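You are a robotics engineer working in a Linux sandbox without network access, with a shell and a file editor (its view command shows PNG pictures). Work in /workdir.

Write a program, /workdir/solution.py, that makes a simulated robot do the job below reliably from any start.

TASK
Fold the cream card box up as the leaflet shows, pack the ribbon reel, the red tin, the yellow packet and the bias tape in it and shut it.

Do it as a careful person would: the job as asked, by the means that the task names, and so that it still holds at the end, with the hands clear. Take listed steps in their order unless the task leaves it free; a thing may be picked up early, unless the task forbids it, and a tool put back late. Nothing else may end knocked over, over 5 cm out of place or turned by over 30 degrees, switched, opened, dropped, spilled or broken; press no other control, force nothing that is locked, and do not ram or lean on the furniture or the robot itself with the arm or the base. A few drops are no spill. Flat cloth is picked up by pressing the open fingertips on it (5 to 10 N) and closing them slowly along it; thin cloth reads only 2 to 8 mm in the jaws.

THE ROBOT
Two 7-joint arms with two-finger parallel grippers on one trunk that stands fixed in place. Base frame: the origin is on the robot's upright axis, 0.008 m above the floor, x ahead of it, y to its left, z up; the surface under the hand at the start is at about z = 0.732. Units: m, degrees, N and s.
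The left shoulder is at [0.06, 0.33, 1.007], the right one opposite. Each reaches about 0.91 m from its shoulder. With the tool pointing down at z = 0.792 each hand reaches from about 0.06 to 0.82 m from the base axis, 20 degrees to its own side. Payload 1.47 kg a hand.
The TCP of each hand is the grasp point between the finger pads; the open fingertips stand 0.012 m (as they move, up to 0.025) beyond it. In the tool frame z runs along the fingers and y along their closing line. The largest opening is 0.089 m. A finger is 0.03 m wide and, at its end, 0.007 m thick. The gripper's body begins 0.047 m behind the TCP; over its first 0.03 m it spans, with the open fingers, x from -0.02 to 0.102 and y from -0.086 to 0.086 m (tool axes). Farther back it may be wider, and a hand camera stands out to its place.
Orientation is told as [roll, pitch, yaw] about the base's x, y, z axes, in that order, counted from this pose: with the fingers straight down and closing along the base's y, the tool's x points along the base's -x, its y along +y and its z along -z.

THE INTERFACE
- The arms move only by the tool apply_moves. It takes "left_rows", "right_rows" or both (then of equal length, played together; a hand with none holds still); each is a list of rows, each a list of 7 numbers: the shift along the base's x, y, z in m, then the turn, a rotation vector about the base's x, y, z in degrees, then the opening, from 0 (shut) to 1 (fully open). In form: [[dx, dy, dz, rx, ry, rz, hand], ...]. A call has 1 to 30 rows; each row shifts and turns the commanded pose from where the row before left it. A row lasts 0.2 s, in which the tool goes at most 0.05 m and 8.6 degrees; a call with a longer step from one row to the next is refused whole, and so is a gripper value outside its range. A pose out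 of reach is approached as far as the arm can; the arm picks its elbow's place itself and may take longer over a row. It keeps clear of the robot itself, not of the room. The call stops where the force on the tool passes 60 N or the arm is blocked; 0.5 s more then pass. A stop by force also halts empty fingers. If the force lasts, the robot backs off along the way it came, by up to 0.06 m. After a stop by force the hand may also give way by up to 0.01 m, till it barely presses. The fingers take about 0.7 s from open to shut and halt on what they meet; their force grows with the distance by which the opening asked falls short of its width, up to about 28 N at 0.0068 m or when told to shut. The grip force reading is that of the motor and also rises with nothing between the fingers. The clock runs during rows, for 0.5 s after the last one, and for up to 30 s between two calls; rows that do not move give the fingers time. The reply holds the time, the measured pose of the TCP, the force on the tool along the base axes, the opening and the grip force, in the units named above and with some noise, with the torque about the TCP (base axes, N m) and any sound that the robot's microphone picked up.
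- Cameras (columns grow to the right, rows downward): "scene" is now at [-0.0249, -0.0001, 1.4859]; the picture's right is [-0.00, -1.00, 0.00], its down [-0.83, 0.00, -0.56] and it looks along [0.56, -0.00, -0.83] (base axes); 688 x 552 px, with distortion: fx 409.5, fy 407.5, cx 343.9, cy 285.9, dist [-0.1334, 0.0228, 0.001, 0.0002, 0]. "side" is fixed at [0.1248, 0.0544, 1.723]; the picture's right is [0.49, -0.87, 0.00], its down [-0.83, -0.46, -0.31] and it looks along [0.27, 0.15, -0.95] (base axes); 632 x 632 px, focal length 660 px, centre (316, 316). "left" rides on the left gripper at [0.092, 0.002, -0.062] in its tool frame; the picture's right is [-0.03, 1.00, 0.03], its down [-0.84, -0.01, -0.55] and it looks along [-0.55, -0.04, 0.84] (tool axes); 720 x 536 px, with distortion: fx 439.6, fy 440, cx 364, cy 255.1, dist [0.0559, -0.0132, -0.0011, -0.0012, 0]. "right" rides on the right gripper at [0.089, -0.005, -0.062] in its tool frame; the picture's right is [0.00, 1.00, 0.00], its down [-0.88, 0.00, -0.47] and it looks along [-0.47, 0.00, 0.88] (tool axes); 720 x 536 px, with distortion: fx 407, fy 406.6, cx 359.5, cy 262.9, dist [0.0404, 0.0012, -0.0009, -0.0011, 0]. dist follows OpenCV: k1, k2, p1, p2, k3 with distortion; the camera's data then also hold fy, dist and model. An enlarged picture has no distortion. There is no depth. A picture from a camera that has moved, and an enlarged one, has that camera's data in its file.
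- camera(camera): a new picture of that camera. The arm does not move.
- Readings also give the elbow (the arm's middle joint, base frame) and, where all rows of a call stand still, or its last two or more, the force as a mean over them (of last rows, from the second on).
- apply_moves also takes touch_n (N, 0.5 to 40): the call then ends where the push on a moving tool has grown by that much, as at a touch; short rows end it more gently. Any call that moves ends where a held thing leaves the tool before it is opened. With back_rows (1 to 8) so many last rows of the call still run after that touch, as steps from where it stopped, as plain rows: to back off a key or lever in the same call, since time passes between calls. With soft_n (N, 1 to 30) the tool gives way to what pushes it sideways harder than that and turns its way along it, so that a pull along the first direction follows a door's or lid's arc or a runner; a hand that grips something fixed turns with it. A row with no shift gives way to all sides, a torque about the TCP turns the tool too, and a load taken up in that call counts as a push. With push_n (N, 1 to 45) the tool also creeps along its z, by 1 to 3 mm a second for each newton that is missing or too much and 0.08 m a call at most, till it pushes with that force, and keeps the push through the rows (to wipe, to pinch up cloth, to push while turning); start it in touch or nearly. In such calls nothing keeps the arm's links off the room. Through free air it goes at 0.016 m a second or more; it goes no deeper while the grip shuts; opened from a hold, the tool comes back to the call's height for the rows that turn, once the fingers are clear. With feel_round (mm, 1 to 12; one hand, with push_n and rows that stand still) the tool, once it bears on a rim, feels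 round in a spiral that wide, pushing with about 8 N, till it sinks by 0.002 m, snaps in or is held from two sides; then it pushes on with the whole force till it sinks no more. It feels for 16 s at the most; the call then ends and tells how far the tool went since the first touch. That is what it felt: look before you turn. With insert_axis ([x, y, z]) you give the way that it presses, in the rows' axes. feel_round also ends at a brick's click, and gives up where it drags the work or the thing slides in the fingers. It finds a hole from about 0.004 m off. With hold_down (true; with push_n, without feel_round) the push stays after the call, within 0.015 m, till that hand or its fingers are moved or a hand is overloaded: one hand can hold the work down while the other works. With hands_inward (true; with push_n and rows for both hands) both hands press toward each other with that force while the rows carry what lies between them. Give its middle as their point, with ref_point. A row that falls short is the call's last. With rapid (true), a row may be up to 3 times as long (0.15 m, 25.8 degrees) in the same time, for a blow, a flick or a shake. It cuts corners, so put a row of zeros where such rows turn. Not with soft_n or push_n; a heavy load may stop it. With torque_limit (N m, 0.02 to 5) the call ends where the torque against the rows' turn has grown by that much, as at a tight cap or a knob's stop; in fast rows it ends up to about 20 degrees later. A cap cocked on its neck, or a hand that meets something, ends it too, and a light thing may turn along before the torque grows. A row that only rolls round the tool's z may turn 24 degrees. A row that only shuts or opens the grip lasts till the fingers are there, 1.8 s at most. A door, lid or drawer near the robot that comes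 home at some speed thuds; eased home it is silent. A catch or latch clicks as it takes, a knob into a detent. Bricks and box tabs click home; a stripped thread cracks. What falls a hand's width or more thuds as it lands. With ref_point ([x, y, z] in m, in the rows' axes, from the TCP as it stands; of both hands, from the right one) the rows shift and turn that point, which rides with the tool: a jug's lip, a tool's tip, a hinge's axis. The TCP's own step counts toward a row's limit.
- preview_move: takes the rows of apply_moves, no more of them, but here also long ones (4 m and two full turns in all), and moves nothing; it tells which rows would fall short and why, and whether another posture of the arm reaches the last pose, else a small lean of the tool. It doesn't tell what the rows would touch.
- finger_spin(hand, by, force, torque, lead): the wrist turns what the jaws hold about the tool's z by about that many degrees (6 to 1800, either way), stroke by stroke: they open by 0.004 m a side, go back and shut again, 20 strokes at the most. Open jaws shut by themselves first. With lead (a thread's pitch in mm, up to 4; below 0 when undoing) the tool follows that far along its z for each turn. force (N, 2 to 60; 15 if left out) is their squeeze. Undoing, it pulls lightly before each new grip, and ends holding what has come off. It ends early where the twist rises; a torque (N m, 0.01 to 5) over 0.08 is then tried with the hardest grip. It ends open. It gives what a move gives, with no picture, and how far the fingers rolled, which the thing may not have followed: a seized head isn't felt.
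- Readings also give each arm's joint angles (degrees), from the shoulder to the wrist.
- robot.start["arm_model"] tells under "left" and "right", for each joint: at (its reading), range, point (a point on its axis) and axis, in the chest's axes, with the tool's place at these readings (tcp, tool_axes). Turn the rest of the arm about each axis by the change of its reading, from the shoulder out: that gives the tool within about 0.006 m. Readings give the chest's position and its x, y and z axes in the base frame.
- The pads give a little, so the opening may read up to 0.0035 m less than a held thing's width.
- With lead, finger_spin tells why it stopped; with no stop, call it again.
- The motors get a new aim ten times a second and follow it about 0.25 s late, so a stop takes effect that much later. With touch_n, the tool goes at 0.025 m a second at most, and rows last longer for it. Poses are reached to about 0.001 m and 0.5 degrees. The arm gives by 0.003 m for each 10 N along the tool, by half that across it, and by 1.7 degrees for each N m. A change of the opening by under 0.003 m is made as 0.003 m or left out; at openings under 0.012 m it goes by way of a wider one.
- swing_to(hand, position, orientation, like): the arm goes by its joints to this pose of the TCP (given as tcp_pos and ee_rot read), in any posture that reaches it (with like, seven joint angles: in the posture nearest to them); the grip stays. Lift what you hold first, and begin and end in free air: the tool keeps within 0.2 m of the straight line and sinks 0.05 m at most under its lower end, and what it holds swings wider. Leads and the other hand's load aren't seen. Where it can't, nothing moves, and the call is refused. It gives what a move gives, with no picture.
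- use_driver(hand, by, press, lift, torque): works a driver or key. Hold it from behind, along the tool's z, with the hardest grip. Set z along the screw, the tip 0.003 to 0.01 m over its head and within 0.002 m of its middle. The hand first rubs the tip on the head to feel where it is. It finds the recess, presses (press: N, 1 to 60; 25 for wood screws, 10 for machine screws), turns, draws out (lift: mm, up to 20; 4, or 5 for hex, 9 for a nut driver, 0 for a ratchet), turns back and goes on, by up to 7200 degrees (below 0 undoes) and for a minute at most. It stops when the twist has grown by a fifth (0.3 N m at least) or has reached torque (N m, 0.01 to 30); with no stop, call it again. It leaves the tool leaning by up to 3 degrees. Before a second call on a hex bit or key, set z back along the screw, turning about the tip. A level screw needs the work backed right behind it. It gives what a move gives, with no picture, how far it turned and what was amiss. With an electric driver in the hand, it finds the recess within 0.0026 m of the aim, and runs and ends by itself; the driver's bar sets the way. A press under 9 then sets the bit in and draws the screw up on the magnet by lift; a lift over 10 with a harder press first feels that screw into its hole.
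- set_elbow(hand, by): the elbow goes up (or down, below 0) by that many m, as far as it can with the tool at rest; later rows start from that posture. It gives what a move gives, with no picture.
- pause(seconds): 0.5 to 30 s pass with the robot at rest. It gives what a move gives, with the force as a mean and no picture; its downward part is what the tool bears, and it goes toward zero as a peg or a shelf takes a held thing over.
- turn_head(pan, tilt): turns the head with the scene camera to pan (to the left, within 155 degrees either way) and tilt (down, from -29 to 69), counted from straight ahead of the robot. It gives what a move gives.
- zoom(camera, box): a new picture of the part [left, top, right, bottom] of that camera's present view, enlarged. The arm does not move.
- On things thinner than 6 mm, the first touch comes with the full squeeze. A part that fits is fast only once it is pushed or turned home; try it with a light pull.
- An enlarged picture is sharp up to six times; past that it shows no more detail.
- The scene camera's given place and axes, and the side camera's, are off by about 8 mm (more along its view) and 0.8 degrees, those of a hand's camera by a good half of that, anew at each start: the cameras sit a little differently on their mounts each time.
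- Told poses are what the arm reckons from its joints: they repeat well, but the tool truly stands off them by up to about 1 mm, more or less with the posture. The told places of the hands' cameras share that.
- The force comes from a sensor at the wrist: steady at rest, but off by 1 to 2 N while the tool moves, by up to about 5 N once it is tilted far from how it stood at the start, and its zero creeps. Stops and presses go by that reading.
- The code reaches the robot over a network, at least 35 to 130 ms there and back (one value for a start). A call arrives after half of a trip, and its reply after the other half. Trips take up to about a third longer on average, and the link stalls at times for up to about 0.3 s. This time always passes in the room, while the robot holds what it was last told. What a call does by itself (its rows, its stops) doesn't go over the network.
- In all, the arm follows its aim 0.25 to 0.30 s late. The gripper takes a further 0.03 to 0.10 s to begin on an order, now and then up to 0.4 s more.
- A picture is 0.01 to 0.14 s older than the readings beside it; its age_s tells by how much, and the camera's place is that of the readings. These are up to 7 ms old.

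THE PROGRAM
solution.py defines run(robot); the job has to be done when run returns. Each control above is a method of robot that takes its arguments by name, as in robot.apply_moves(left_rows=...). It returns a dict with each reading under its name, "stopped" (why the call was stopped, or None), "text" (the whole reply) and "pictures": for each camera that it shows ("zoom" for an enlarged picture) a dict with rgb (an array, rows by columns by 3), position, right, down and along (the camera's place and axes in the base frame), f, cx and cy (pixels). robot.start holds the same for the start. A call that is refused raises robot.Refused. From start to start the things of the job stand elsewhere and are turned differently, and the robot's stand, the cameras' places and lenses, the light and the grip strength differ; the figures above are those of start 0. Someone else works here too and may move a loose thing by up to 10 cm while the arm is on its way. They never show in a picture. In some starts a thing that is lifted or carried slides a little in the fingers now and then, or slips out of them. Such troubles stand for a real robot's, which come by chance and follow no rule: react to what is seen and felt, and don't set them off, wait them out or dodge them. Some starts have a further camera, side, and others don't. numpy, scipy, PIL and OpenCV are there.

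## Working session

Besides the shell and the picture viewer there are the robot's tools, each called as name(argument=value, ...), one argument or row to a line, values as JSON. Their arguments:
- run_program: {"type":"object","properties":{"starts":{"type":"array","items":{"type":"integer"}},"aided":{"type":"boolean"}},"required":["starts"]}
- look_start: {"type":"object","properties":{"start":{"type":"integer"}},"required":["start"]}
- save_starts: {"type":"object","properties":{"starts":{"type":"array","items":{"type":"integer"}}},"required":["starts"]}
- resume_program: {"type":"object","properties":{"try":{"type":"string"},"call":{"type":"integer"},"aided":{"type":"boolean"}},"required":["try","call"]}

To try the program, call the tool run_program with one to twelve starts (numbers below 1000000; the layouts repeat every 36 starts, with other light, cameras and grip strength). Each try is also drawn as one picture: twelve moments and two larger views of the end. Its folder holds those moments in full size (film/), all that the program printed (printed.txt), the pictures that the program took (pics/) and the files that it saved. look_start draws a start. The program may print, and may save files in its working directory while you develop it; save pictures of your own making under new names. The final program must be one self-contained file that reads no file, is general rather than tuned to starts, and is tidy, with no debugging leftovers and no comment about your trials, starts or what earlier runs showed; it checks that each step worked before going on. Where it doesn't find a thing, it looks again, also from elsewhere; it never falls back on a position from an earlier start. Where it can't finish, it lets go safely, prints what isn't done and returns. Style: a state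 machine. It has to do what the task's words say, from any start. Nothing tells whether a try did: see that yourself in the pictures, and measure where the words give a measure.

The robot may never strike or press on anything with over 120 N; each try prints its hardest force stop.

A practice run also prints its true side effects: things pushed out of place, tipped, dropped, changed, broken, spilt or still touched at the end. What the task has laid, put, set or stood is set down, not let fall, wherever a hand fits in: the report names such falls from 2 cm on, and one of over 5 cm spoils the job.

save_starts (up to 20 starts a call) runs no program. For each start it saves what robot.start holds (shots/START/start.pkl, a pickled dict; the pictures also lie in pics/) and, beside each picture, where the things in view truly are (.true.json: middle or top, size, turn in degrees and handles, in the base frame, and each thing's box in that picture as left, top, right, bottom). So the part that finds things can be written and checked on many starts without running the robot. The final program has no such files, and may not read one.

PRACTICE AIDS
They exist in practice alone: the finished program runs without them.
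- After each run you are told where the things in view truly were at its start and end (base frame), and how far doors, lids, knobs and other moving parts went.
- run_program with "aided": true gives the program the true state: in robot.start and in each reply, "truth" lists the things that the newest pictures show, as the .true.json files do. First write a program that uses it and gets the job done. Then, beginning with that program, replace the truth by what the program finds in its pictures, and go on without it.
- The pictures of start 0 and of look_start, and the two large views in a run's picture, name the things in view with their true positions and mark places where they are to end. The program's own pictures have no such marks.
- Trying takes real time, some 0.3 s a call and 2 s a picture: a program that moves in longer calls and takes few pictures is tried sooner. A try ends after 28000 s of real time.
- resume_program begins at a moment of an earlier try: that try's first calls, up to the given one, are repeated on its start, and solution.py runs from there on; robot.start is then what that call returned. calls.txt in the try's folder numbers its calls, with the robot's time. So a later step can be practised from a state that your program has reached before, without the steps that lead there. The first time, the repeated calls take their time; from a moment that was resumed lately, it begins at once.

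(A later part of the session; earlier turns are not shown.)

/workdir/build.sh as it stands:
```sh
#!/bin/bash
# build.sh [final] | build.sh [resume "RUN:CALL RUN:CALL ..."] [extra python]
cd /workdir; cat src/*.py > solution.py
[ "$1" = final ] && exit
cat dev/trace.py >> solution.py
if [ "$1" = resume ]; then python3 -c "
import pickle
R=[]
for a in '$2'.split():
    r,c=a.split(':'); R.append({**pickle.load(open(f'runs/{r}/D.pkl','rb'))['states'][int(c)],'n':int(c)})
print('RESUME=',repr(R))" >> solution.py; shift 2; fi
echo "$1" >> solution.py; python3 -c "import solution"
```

```bash
cd /workdir && ./build.sh final && cp solution.py bak/final_v7.py && cp -r src bak/src167 && awk 'length>120' solution.py | wc -l && cat src/f_job.py
```

```text
0


# ---------------------------------------------------------------- the job

WALL_TOP = 57
WALLS = {0: 86.5, 180: 86.5, -90: 78}
EAR_SPLAY = -17
SET_TIME = 8
CREASE_TORQUE = 210
RIM_LOAD, RIM_LEAN = 22, 38
TABS = 2
PINCHED = 1.2
SLOTS = {REEL: (30, 34), TIN: (-35, 39), PACKET: (37, -31), TAPE: (-39, -26)}


class State(Enum):
    SURVEY = "finding the blank and the items"
    PLACE_BLANK = "laying the blank within reach"
    SIDES = "folding up the sides"
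    BACK_EARS = "folding in the back ears"
    FRONT_EARS = "folding in the front ears"
    FRONT_WALL = "folding up the front wall"
    INNER_WALL = "rolling the inner wall into its slots"
    PLACE_TRAY = "bringing the lid within reach"
    WINGS = "folding up the lid's wings"
    FLAP = "folding up the lid's flap"
    BACK_WALL = "folding up the back wall and the lid"
    PACK = "packing the items"
    SHUT = "shutting the lid"
    DONE = "done"


SLIP_PRONE = (State.SIDES, State.FRONT_WALL, State.WINGS, State.FLAP, State.PACK)
RETRIES = {state: 10 if state in SLIP_PRONE else 4 for state in State}


class Job:
    """The state machine: each state's method does a step, checks it and names the next state."""

    def __init__(self, robot):
        self.arms = Arms(robot)
        self.bench = Bench(self.arms)
        self.state = State.SURVEY
        self.setbacks = Counter()
        self.seats = {}
        self.shunned = {name: [] for name in SLOTS}
        self.slots = {name: itertools.cycle([(u, v), (0.88 * u, 0.88 * v)]) for name, (u, v) in SLOTS.items()}
        self.tried, self.placed = set(), set()
        self.rim = -67.5

    @property
    def box(self):
        return self.bench.box

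    @property
    def effort(self):
        """Creases are pressed harder when a step is tried again."""
        return 1 + 0.15 * min(self.setbacks[self.state], 2)

    @property
    def make_do(self):
        """When packing has gone wrong often, an item may lie anywhere in the box, also on another."""
        return self.setbacks[State.PACK] > 4

    def run(self):
        upset = False
        try:
            while self.state is not State.DONE and self.setbacks[self.state] <= RETRIES[self.state]:
                try:
                    if upset:
                        self.recover()
                    self.state, upset = getattr(self, self.state.name.lower())(), False
                except Setback as setback:
                    print(f"Setback in {self.state.value}: {setback}.")
                    self.setbacks[self.state] += 1
                    upset = True
        finally:
            self.finish()

    def recover(self):
        self.let_go()
        if self.state is State.SURVEY:
            self.bench.turn_head()
        else:
            self.bench.find_again()

    def finish(self):
        if self.state is State.DONE:
            print("The box is folded, packed and shut.")
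            return
        states = list(State)
        print("Not done:", "; ".join(state.value for state in states[states.index(self.state):-1]) + ".")
        with contextlib.suppress(Setback):
            self.let_go()

    def let_go(self):
        """Set down what is held and draw the hands up and apart, the one that holds the box last."""
        if self.arms.carrying:
            self.set_down()
        for hand in sorted(HANDS, key=lambda hand: hand in self.seats):
            self.unload(hand)
            if PINCHED < self.arms.pose(hand).opening < 15:
                self.arms.move(hand, [self.arms.aim[hand]._replace(opening=40)], settle=3)
            above = self.arms.aim[hand].no_lower_than(self.box.z + 260)
            above = above._replace(position=within_reach(hand, above.position, UPRIGHT_REACH))
            self.arms.move(hand, [above.shifted(20 * heading(self.box.yaw + FACING[hand]))], pace=20)
            self.arms.resync(hand)

    # ------------------------------------------------------------ shared moves

    def travel(self, hand, goal):
        self.arms.travel(hand, goal, self.box.z + CLEAR_HEIGHT)

    def against(self, hand, pose, force):
        return self.arms.against(hand, pose, self.box.vector(force))

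    def force(self, hand):
        return self.arms.force(hand) @ turn(UP, self.box.yaw)

    def hold(self, hand, v, lean, load, height):
        """Press the box down with shut fingers on its middle line, leaning away from the other hand."""
        tip = Tip(self.box, FACING[hand], SHUT, lean * heading(FACING[hand]))
        seat = tip.at((0, v, height + 13 * sin(lean)))
        self.travel(hand, seat.shifted(5 * UP))
        self.seats[hand] = seat
        self.arms.move(hand, [self.against(hand, seat, load * UP)], pace=5, settle=2)

    def off_seat(self, hand):
        return (self.arms.pose(hand).position - self.seats[hand].position) @ turn(UP, self.box.yaw)

    def check_seat(self, hand):
        if abs(self.off_seat(hand)[2]) > 4:
            raise Setback("the holding hand is not on the box")

    def brace(self, hand, force):
        """Press on the seat, ready for the sideways push of the other hand."""
        self.check_seat(hand)
        self.arms.bear(hand, self.box.vector(force))

    def unload(self, hand):
        if hand in self.seats:
            self.arms.move(hand, [self.seats.pop(hand)], pace=5, settle=2)

    def pin(self, hand, v, lean, watch):
        """Hold the box with one hand while the other watches that it is where it should be."""
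        self.bench.locate(OTHER[hand], watch)
        aimed_at = self.box.point((0, v, 0))
        self.hold(hand, v, lean, 18, CARD)
        self.brace(hand, 36 * UP)
        self.bench.locate(OTHER[hand], watch)
        if span(self.box.point((0, v, 0)) - aimed_at) > 8:
            raise Setback("the box moved before it was held")

    def withdraw(self, hand, v):
        self.unload(hand)
        self.travel(hand, Tip(self.box, FACING[hand]).at((0, v, CLEAR_HEIGHT)))

    # ------------------------------------------------------------ folding

    def pry(self, hand, pad, hinge, outward, length, angle):
        """Push a pad on a flat panel's edge, toward its crease, and swing it up by friction.

        The crease then keeps the edge high enough for a finger to get under it.
        Where the pad slips off, it pushes harder.
        """
        def at(radius, height, push=0, support=0):
            return self.against(hand, pad.at(hinge + radius * outward + height * UP),
                                push * outward + support * UP)

        def swung(a):
            bend = min(a / 15, 1) * CREASE_TORQUE / length
            return at((length - 1) * cos(a), base + (length - 1) * sin(a),
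                      extra + squeeze * cos(a) + bend * sin(a), squeeze * sin(a) - bend * cos(a))

        self.travel(hand, at(length + 6, 5))
        for squeeze, load in ((15, 36), (18, 40), (21, 44)):
            self.arms.move(hand, [at(length + 6, 0, 0, 4), at(length + 2, 0, 1, 4)], pace=3)
            self.brace(OTHER[hand], load * UP - squeeze / 2 * outward)
            extra, table = 0, min(0, pad.where(self.arms.pose(hand))[2])
            for _ in range(2):
                self.arms.move(hand, [at(length - 1, table, squeeze + extra, 4)], pace=3, settle=2)
                extra += np.clip(squeeze - self.force(hand) @ outward, -5, 5)
            base = pad.where(self.arms.pose(hand))[2]
            self.arms.move(hand, [swung(a) for a in range(0, angle + 1, 4)])
            lifted = self.force(hand) @ outward > 2
            self.arms.move(hand, [at((length + 3) * cos(0.8 * angle), (length + 3) * sin(0.8 * angle)),
                                  at(length + 6, length * sin(0.4 * angle))])
            if lifted:
                return
        raise Setback("the pad slips off the card's edge")

    def fold_up(self, name, along, length, overfold=None):
        """Stand a panel up with the left hand.  An overfold (angle, force) makes it stay upright."""
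        panel = PANELS[name]
        outward = heading(panel.outward)
        facing = 0 if panel.outward == 90 else 90
        hinge = np.array([*panel.hinge, 0]) + along * heading(facing)
        pad = Tip(self.box, facing, OPEN, 3 * outward, OPEN / 2 * sin(facing - panel.outward))
        pitch = 15 * heading(facing) if overfold else UPRIGHT
        lever = length - 12

        def at(radius, height, pitched=0):
            return pad.at(hinge + radius * outward + height * UP, lean=pad.lean + pitched * pitch)

        def on_face(a, gap=0):
            return at(lever * cos(a) + 1.5 * sin(a), 1.5 + gap + lever * sin(a) - 1.5 * cos(a), 1)

        if self.bench.folds.get(name, 0) < 15:
            self.pry(LEFT, pad, hinge, outward, length, 48)
        else:
            self.travel(LEFT, at(length + 6, 15))
        self.arms.move(LEFT, [at(length + 5, length * sin(18) - 12)]
                       + [at((length - 6) * cos(a), (length - 6) * sin(a) - 10) for a in (20, 30, 40)]
                       + [at(length * cos(a) - 3, length * sin(a) - 10.5, (a - 40) / 50)
                          for a in range(50, 91, 10)], settle=2)
        if self.force(LEFT) @ outward < 1.8:
            raise Setback("the panel did not come up")
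        if overfold:
            top, press = overfold
            self.arms.move(LEFT, [self.against(LEFT, on_face(a), np.interp(a, (133, top), (5, press * self.effort))
                                               * (sin(a) * outward - cos(a) * UP))
                                  for a in (100, 110, 120, 128, *np.linspace(134, top, 4))], settle=2)
            self.arms.call("pause", seconds=SET_TIME)
            self.arms.move(LEFT, [on_face(a, 2) for a in range(top, 59, -10)])
            self.brace(RIGHT, 36 * UP)
        else:
            self.arms.move(LEFT, [at(length, 35)])

    def fold_ear(self, hand, su, sv):
        """Sweep an ear round its corner and pinch it against its side, so that it stays in.

        That makes the side sag, so the outer finger stands it upright again.
        """
        tip = Tip(self.box, FACING[hand])

        def at(inward, beyond, opening, height=22):
            return tip.at((su * (86.5 - inward), sv * (78.2 + beyond), height), opening=opening)

        self.travel(hand, at(-52, 55, SHUT, 9))
        self.arms.move(hand, [at(44 * sin(a) - 14, 44 * cos(a) + 16, SHUT, 9 + 8 * sin(a))
                              for a in range(0, 79, 13)], pace=10, settle=2)
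        self.arms.move(hand, [at(20, 25, 20), at(10, 25, 40)] + [at(0, 25, 60)] * 3 + [at(0, -30, 60)],
                       pace=10, settle=2)
        self.arms.move(hand, [at(0, -30, opening) for opening in (45, 30, 20, 12)], settle=2)
        self.arms.move(hand, [at(0, -30, opening) for opening in (30, 45, 60, 80, 80)]
                       + [at(36, -30, 80, 40), at(40, -30, 80, 40)], pace=8, settle=2)
        self.arms.move(hand, [at(34, -30, 80, 42), at(34, -30, 80, 100)], pace=20)

    def survey(self):
        self.bench.survey()
        return State.PLACE_BLANK

    def place_blank(self):
        place = self.make_room(TRAY_STAGE, LID_STAGE)
        if place != self.box:
            self.withdraw(RIGHT, -200)
            self.bench.locate(LEFT, 130)
            self.carry_blank(place)
            self.bench.locate(LEFT, 130)
            self.check_place(place)
        return State.SIDES

    def sides(self):
        self.withdraw(RIGHT, -200)
        self.pin(RIGHT, -30, 29, watch=130)
        for su in (FAR, NEAR):
            if self.bench.folds.get(("side", su), 0) < 80:
                self.fold_up(("side", su), 16, 53.2, overfold=(146, 17))
                self.bench.folds.update({("ear", su, sv): EAR_SPLAY for sv in (BACK, FRONT)})
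                self.bench.check_fold(("side", su), 80, LEFT, 130)
        return State.BACK_EARS

    def back_ears(self):
        if RIGHT not in self.seats:
            self.pin(RIGHT, -30, 29, watch=130)
        self.fold_ears(LEFT, BACK)
        self.withdraw(RIGHT, -200)
        return State.FRONT_EARS

    def front_ears(self):
        self.hold_for_front()
        self.fold_ears(RIGHT, FRONT)
        return State.FRONT_WALL

    def fold_ears(self, hand, sv):
        for su in (FAR, NEAR):
            if self.bench.folds.get(("ear", su, sv), 0) < 80:
                self.fold_ear(hand, su, sv)
                self.bench.check_fold(("ear", su, sv), 80, hand, 130 * sv)

    def hold_for_front(self):
        if LEFT not in self.seats:
            self.pin(LEFT, 45, 20, watch=-130)

    def front_wall(self):
        """Raise the front wall; it is too long to pry, so its last panel is pried first."""
        self.hold_for_front()
        outward = heading(-90)
        pad = Tip(self.box, 0, OPEN, 3 * outward, OPEN / 2)

        def at(radius, angle, drop):
            return pad.at((0, -81.5 - radius * cos(angle), radius * sin(angle) - drop))

        if "inner" not in self.bench.folds:
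            self.pry(RIGHT, pad, 138 * outward, outward, 54.2, 56)
            self.bench.folds["inner"] = 20
        else:
            self.travel(RIGHT, at(116, 0, -2))
        self.arms.move(RIGHT, [at(116, 0, -2)] * 2 + [at(103, a, 12) for a in range(10, 81, 5)], settle=2)
        loaded = self.force(RIGHT)
        self.arms.move(RIGHT, [at(116, a, 0) for a in (60, 45, 30)], settle=2)
        if np.linalg.norm(loaded - self.force(RIGHT)) < 1:
            raise Setback("the front wall did not come up")
        self.bench.folds.update(front=25, rim=3)
        return State.INNER_WALL

    def inner_wall(self):
        self.hold_for_front()
        if self.bench.folds["inner"] < 45:
            self.roll_wall()
            self.latch_wall(NEAR)
        elif self.arms.clicks < TABS:
            self.roll_wall_again()
            self.latch_wall(FAR)
        self.withdraw(LEFT, 200)
        return State.PLACE_TRAY

    def low_finger(self, v, height, push=0, press=0, side=NEAR):
        """Pose of the open right hand, canted to one side so that its other finger clears the walls."""
        finger = Tip(self.box, 9 * side - 90, OPEN, 32 * heading(90 - 81 * side), -48 * side)
        return self.against(RIGHT, finger.at((8 * side, v, height)), (0, push, press))

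    def roll_wall(self):
        """Push the front wall upright, fold its rim, and roll its inner part down behind the ears."""
        def rolling(edge, rim, inner, lever):
            """The fingertip's back or front edge on the inner wall, with the creases at these angles."""
            slope, force = rim + inner, CREASE_TORQUE / (lever + 5)
            return self.low_finger(-81.5 + 6.7 * sin(rim) + lever * sin(slope) - 1.5 * cos(slope) - 15 * edge,
                                   56.6 + 6.7 * cos(rim) + lever * cos(slope) + 1.5 * sin(slope),
                                   -force * cos(slope - 15), force * sin(slope - 15))

        self.travel(RIGHT, self.low_finger(-220, 28))
        self.arms.move(RIGHT, [self.low_finger(-98 - 90 * cos(a), 3 + 90 * sin(a)) for a in range(20, 71, 10)]
                       + [self.low_finger(-98, 84)] + [rolling(BACK, a, 48, 16) for a in (15, 25, 35)],
< truncated lines 346-452 >
..._lid(self):
        """Push the lid from behind till the back wall stands, and then some way over."""
        def at(radius, angle):
            tip = Tip(self.box, FACING[LEFT], SHUT, 29 * heading(90))
            return tip.at((0, 96 + radius * cos(angle), radius * sin(angle) - 7))

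        self.arms.travel(LEFT, at(240, 12), self.box.z + 210)
        self.arms.move(LEFT, [at(180, angle) for angle in range(15, 91, 5)] + [at(172, 114)], pace=12, settle=10)
        self.bench.folds.update(back=42, lid=14)
        self.arms.move(LEFT, [at(175, 70), at(220, 40)], pace=15)

    # ------------------------------------------------------------ moving the box

    def make_room(self, *stages):
        """Choose the box's place for the first stage, and park the items that are in its way."""
        bench, moves, start = self.bench, [], self.box
        for stage in stages:
            place = choose_place(stage, start, bench.room, bench.items.values())
            moves.append((stage, start, place))
            start = place
        clear = np.min([clearance(*move, WORKSPACE.xy) for move in moves], axis=0)
        for name in SLOTS:
            item = bench.items[name]
            if clearance(*moves[0], item.centre) < item.length / 2 + 5:
                self.arms.stand_aside(LEFT)
                self.park(name, self.pick(name), clear)
        return moves[0][2]

    def way_to(self, place):
        steps = max(span(np.subtract(place, self.box)) / 8, abs(place.yaw - self.box.yaw) / 2, 1)
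        return [self.box.toward(place, share) for share in np.linspace(0, 1, int(steps) + 2)[1:]]

    def check_place(self, place):
        if span(np.subtract(place, self.box)) > 15 or abs(place.yaw - self.box.yaw) > 5:
            raise Setback("the box did not follow the hand")

    def carry_blank(self, place):
        """Clamp the flat blank lightly between a pad of each hand, edge to edge, and slide it."""
        edges = {LEFT: np.array([-123, 138.1, 0]), RIGHT: np.array([-83, -192.2, 0])}
        outward = {hand: heading(FACING[hand]) for hand in HANDS}
        pads = {hand: Tip(self.box, 0, OPEN, 3 * outward[hand], -OPEN / 2 * outward[hand][1]) for hand in HANDS}

        def play(steps, **options):
            self.arms.move_both({hand: [
                self.arms.against(hand, pads[hand].at(edges[hand] + gap * outward[hand] + height * UP, frame=box),
                                  box.vector(push * outward[hand] + support * UP))
                for box, gap, height, push, support in steps] for hand in HANDS}, **options)

        for hand in HANDS:
            self.travel(hand, pads[hand].at(edges[hand] + 5 * outward[hand] + 6 * UP))
        # The edge is only just higher than a pad's end, so each hand feels the table for itself.
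        play([(self.box, 5, 0, 0, 5)], pace=3, settle=2)
        edges = {hand: edge + UP * pads[hand].where(self.arms.pose(hand)) for hand, edge in edges.items()}
        play([(self.box, 2, 0, 1, 3), (self.box, -1, 0, 3, 3)], pace=3, settle=2)
        for lift, support in ((0, 3), (1.2, 0), (1, 0)):
            edges = {hand: pads[hand].where(self.arms.pose(hand)) for hand in HANDS}
            play([(self.box, 0, lift, 5.5, support)], settle=3)
        way = self.way_to(place)
        for first in range(0, len(way), 6):
            if min(self.force(hand) @ outward[hand] for hand in HANDS) < 1.5:
                raise Setback("the blank is not between the pads")
            play([(box, 0, 0.5, 5.5, 0) for box in way[first:first + 6]], settle=2)
            self.bench.box = way[first:first + 6][-1]
        play([(place, 0, 0.5, 0, 0), (place, 4, 0.5, 0, 0), (place, 5, 12, 0, 0)], pace=4)

    def draw_tray(self, place):
        """Take the tray by its front wall and slide it."""
        tip, grip = Tip(self.box, 0, 6), (0, -78, 35)
        self.travel(RIGHT, tip.at(grip, opening=40))
        self.arms.move(RIGHT, [tip.at(grip)], settle=4)
        if self.arms.pose(RIGHT).opening < 6.5:
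            self.arms.move(RIGHT, [tip.at(grip, opening=40)], settle=2)
            raise Setback("the front wall is not in the fingers")
        self.arms.move(RIGHT, [tip.at(grip, frame=box) for box in self.way_to(place)], settle=1)
        self.bench.box = place
        self.arms.move(RIGHT, [tip.at(grip, frame=place, opening=40)], settle=2)

    # ------------------------------------------------------------ moving the items

    def plan_grasp(self, name, former=None):
        bench = self.bench
        return choose_grasp(bench.items[name], bench.others(name), bench.room, bench.from_obstacles,
                            bench.from_walls, self.shunned[name], former)

    def home_in(self, name):
        """Hover over an item, till it is seen to lie right under the fingers."""
        bench, grasp = self.bench, None
        view = bench.view_from(RIGHT, bench.items[name].centre + 120 * UP, self.plan_grasp(name).facing)
        for _ in range(5):
            seen = name in bench.measure_items(view)
            if not seen:
                self.shunned[name] += [grasp.facing] if grasp else []
                bench.spot_items(bench.overview(), [name])
            grasp = self.plan_grasp(name, grasp)
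            hover, aim = grasp.at(bench.items[name].centre + 60 * UP), self.arms.aim[RIGHT]
            if seen and np.linalg.norm(hover.position - aim.position) < 4 and abs(wrap(hover.facing - aim.facing)) < 8:
                return grasp
            self.travel(RIGHT, hover)
            view = bench.view(RIGHT)
        raise Setback(f"the {name} cannot be seen from close by")

    def pick(self, name):
        grasp = self.home_in(name)
        self.take(name, grasp, grasp.width - 4, grasp.width - 15)
        return grasp

    def take(self, name, grasp, widest, narrowest):
        """Come down round an item and shut the fingers step by step till they hold it."""
        low = grasp.at(self.bench.items[name].centre)
        if self.arms.move(RIGHT, [low], pace=5, touch_n=7):
            self.shunned[name] += [grasp.facing, grasp.facing + 180]
            raise Setback(f"the fingers met something beside the {name}")
        # Packets would crush in a hard grip, and the jaws make small steps only from wider open.
        for opening in np.arange(widest, narrowest, -1.5):
            self.arms.move(RIGHT, [low._replace(opening=opening + slack) for slack in (4, 4, 4, 0)], settle=3)
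            if self.arms.grip(RIGHT) > (8 if name in ROUND else 3.5):
                self.arms.carrying = True
                self.shunned[name].clear()
                return
        self.arms.move(RIGHT, [low], settle=2)
        raise Setback(f"the {name} is not in the fingers")

    def carry(self, name, grasp, spot, facing):
        """Carry the held item low, but over the box's walls, to a spot, and set it down.

        If it meets something on its way down, it is taken back.
        """
        item, start, path = self.bench.items[name], self.arms.aim[RIGHT], []
        goal = grasp._replace(facing=facing, opening=start.opening).at(spot)
        for pose in [start] * 2 + self.arms.track(RIGHT, [goal], 20, 8):
            over_box = outside([(90, -85, 335)], self.box, pose.position) < item.length / 2 + 45
            path.append(pose.shifted(UP * (WALL_TOP + 12 if over_box and "front" in self.bench.folds else 32)))
        self.arms.move(RIGHT, path, pace=20, settle=1)
        if self.arms.grip(RIGHT) < 1:
            raise Setback(f"the {name} slipped out of the fingers")
        self.arms.move(RIGHT, [goal.shifted(-4 * UP)], pace=5, touch_n=4)
        if self.arms.pose(RIGHT).position[2] > goal.position[2] + (25 if self.make_do else 13):
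            self.bench.note_obstacle(spot)
            self.arms.move(RIGHT, path[-1:] + path[::-1], pace=20, settle=1)
            raise Setback(f"the {name} met something on its way down")
        self.release()
        self.bench.items[name] = item._replace(centre=spot, yaw=item.yaw + facing - grasp.facing)

    def set_down(self):
        """If the item is still in the fingers, lower it till it stands on something, and leave it."""
        aim = self.arms.aim[RIGHT]
        self.arms.carrying = False
        if self.arms.grip(RIGHT) >= 1:
            self.arms.move(RIGHT, [aim.shifted((self.box.z - aim.position[2]) * UP)], pace=5, touch_n=4)
            self.release()

    def release(self):
        """Open just enough to leave the item, and rise."""
        self.arms.carrying = False
        loose = self.arms.aim[RIGHT]._replace(opening=self.arms.pose(RIGHT).opening + 9)
        self.arms.move(RIGHT, [loose], settle=3)
        self.arms.move(RIGHT, [loose.shifted(70 * UP)], pace=20)

    def parking_spot(self, name, clear=None):
        """A free spot on the table, clear of the box's way or else of its present place."""
        bench = self.bench
        if clear is None:
            clear = clearance(LID_STAGE, self.box, self.box, WORKSPACE.xy)
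        return choose_parking(bench.items[name], bench.others(name), bench.room, clear, bench.from_obstacles)

    def park(self, name, grasp, clear=None):
        """Set the held item down on a free spot, turned so that it is easy to take again."""
        spot, yaw = self.parking_spot(name, clear), self.bench.items[name].yaw
        spin = 0 if name in ROUND else wrap(bearing(spot - SHOULDER[RIGHT]) - 90 - yaw, 180)
        self.carry(name, grasp, spot, allowed_facing(RIGHT, spot, grasp.facing + spin))

    def lay_flat(self, name):
        """If an item has fallen upright against a wall, take it by its flanks and tip it over on the table."""
        middle = self.bench.middle_of(name)
        if middle is None or middle[2] < ITEM_HEIGHT + 6:
            return
        beyond, side = max((heading(side) @ middle - wall, side) for side, wall in WALLS.items())
        if abs(beyond) > 35:
            return
        away = side + 180 * (beyond < 0)
        centre = self.box.point(middle * (1, 1, 0) + max(0, 23 - abs(beyond)) * heading(away))
        item = self.bench.items[name] = self.bench.items[name]._replace(centre=centre)
        space = 2 * (52 - abs(middle @ heading(side + 90))) if beyond < 0 else OPEN
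        opening, height = np.clip(space, item.width + 9, item.length + 18), min(middle[2] - 2, 38)
        grasp = Grasp(allowed_facing(RIGHT, centre, self.box.yaw + away), 0, item.width, opening, height)
        self.travel(RIGHT, grasp.at(centre + 60 * UP))
        self.take(name, grasp, opening - 6, 12)
        spot = self.parking_spot(name)
        self.carry(name, grasp._replace(pitch=-35, height=height - 12), spot, bearing(spot - SHOULDER[RIGHT]))

    def is_packed(self, name):
        """Whether an item was set down in the box and lies clear of where the wings and the flap will go."""
        if name not in self.placed and not self.make_do:
            return False
        item = self.bench.items[name]
        lining, _ = along_outline(np.array([(80, -67, 0), (80, 76, 0), (-80, 76, 0), (-80, -67, 0)]))
        return self.bench.in_box(item) and item.distance(self.box.point(lining)).min() > 0

    def pack(self):
        """Move one item; the state comes again till a look into the box shows all four."""
        bench = self.bench
        seen = bench.measure_items(bench.locate(RIGHT, -60))
        unsure = [name for name in SLOTS if self.is_packed(name) and name not in seen]
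        if unsure:
            bench.spot_items(bench.overview(), unsure)
        name = next((name for name in SLOTS if not self.is_packed(name)), None)
        if name is None:
            return State.SHUT
        self.placed.discard(name)
        if name in self.tried:
            self.lay_flat(name)
        self.tried.add(name)
        grasp = self.pick(name)
        if grasp.pitch or grasp.width > bench.items[name].width:
            self.park(name, grasp)
        else:
            self.carry(name, grasp, self.box.point((*next(self.slots[name]), CARD)), self.box.yaw + FACING[RIGHT])
            self.placed.add(name)
        return State.PACK

    # ------------------------------------------------------------ shutting

    def shut(self):
        """The left hand tips the lid over and lowers it while the right tucks the flap in."""
        self.hold_rim()
        self.tip_lid()
        self.tuck_flap()
        self.press_lid()
        if self.bench.measure_items(self.bench.view_over(RIGHT, -60)):
            raise Setback("the lid sprang open")
        for hand in HANDS:
            self.arms.stand_aside(hand)
        return State.DONE

    def hold_rim(self):
        """Hold the box by the front wall's narrow rim; where the fingers slide off, aim the other way."""
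        self.bench.locate(RIGHT, -130)
        for _ in range(3):
            self.hold(RIGHT, self.rim, RIM_LEAN, RIM_LOAD, WALL_TOP)
            if abs(self.off_seat(RIGHT)[2]) < 2.5:
                self.brace(RIGHT, RIM_LOAD * UP)
            if abs(self.off_seat(RIGHT)[2]) < 2.5:
                return
            slid = self.box.point(self.off_seat(RIGHT))
            self.unload(RIGHT)
            self.bench.locate(RIGHT, -130)
            self.rim -= 2.5 * np.sign(self.box.local(slid)[1])
        raise Setback("the fingers slide off the front wall")

    def astride(self, lean, v=89, height=44):
        """Pose of the left hand with one finger behind the back wall and the other on the lid."""
        return Tip(self.box, 0, OPEN, lean * heading(90), -OPEN / 2).at((0, v, height))

    def tip_lid(self):
        self.travel(LEFT, self.astride(62, 290))
        if self.arms.move(LEFT, [self.astride(62), self.astride(38)], pace=8, swivel=3, settle=3, touch_n=10):
            raise Setback("the lid met something on its way down")
        self.check_seat(RIGHT)

    def tuck_flap(self):
        """With the left hand astride the back corner, the right is free to push the flap in."""
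        def tip(v, height, lean=0):
            return Tip(self.box, FACING[RIGHT], SHUT, lean * heading(90)).at((0, v, height))

        self.unload(RIGHT)
        self.arms.move(RIGHT, [tip(-69, 72, -RIM_LEAN), tip(-150, 72, -RIM_LEAN)])
        self.arms.move(LEFT, [self.astride(25)], swivel=3, settle=3)
        self.arms.move(RIGHT, [tip(-140, 78, 12)])
        self.arms.move(RIGHT, [tip(-116, 76, 12), tip(-98, 65, 8), tip(-78, 63), tip(-77, 58)], pace=5, settle=2)
        self.bench.folds["lid"] = 43
        self.arms.move(LEFT, [self.astride(13)], swivel=1, settle=2)
        self.arms.move(RIGHT, [tip(-165, 70)])
        self.arms.move(LEFT, [self.astride(16, 100, 60), self.astride(20, 210, 117), self.astride(0, 295, 250)])

    def press_lid(self):
        tip = Tip(self.box, FACING[RIGHT])
        self.travel(RIGHT, tip.at((0, -50, 80)))
        self.arms.move(RIGHT, [tip.at((0, -50, WALL_TOP - 3))], pace=5, settle=10)
        if self.force(RIGHT)[2] > 10:
            raise Setback("the lid does not go down")


def run(robot):
    Job(robot).run()
```

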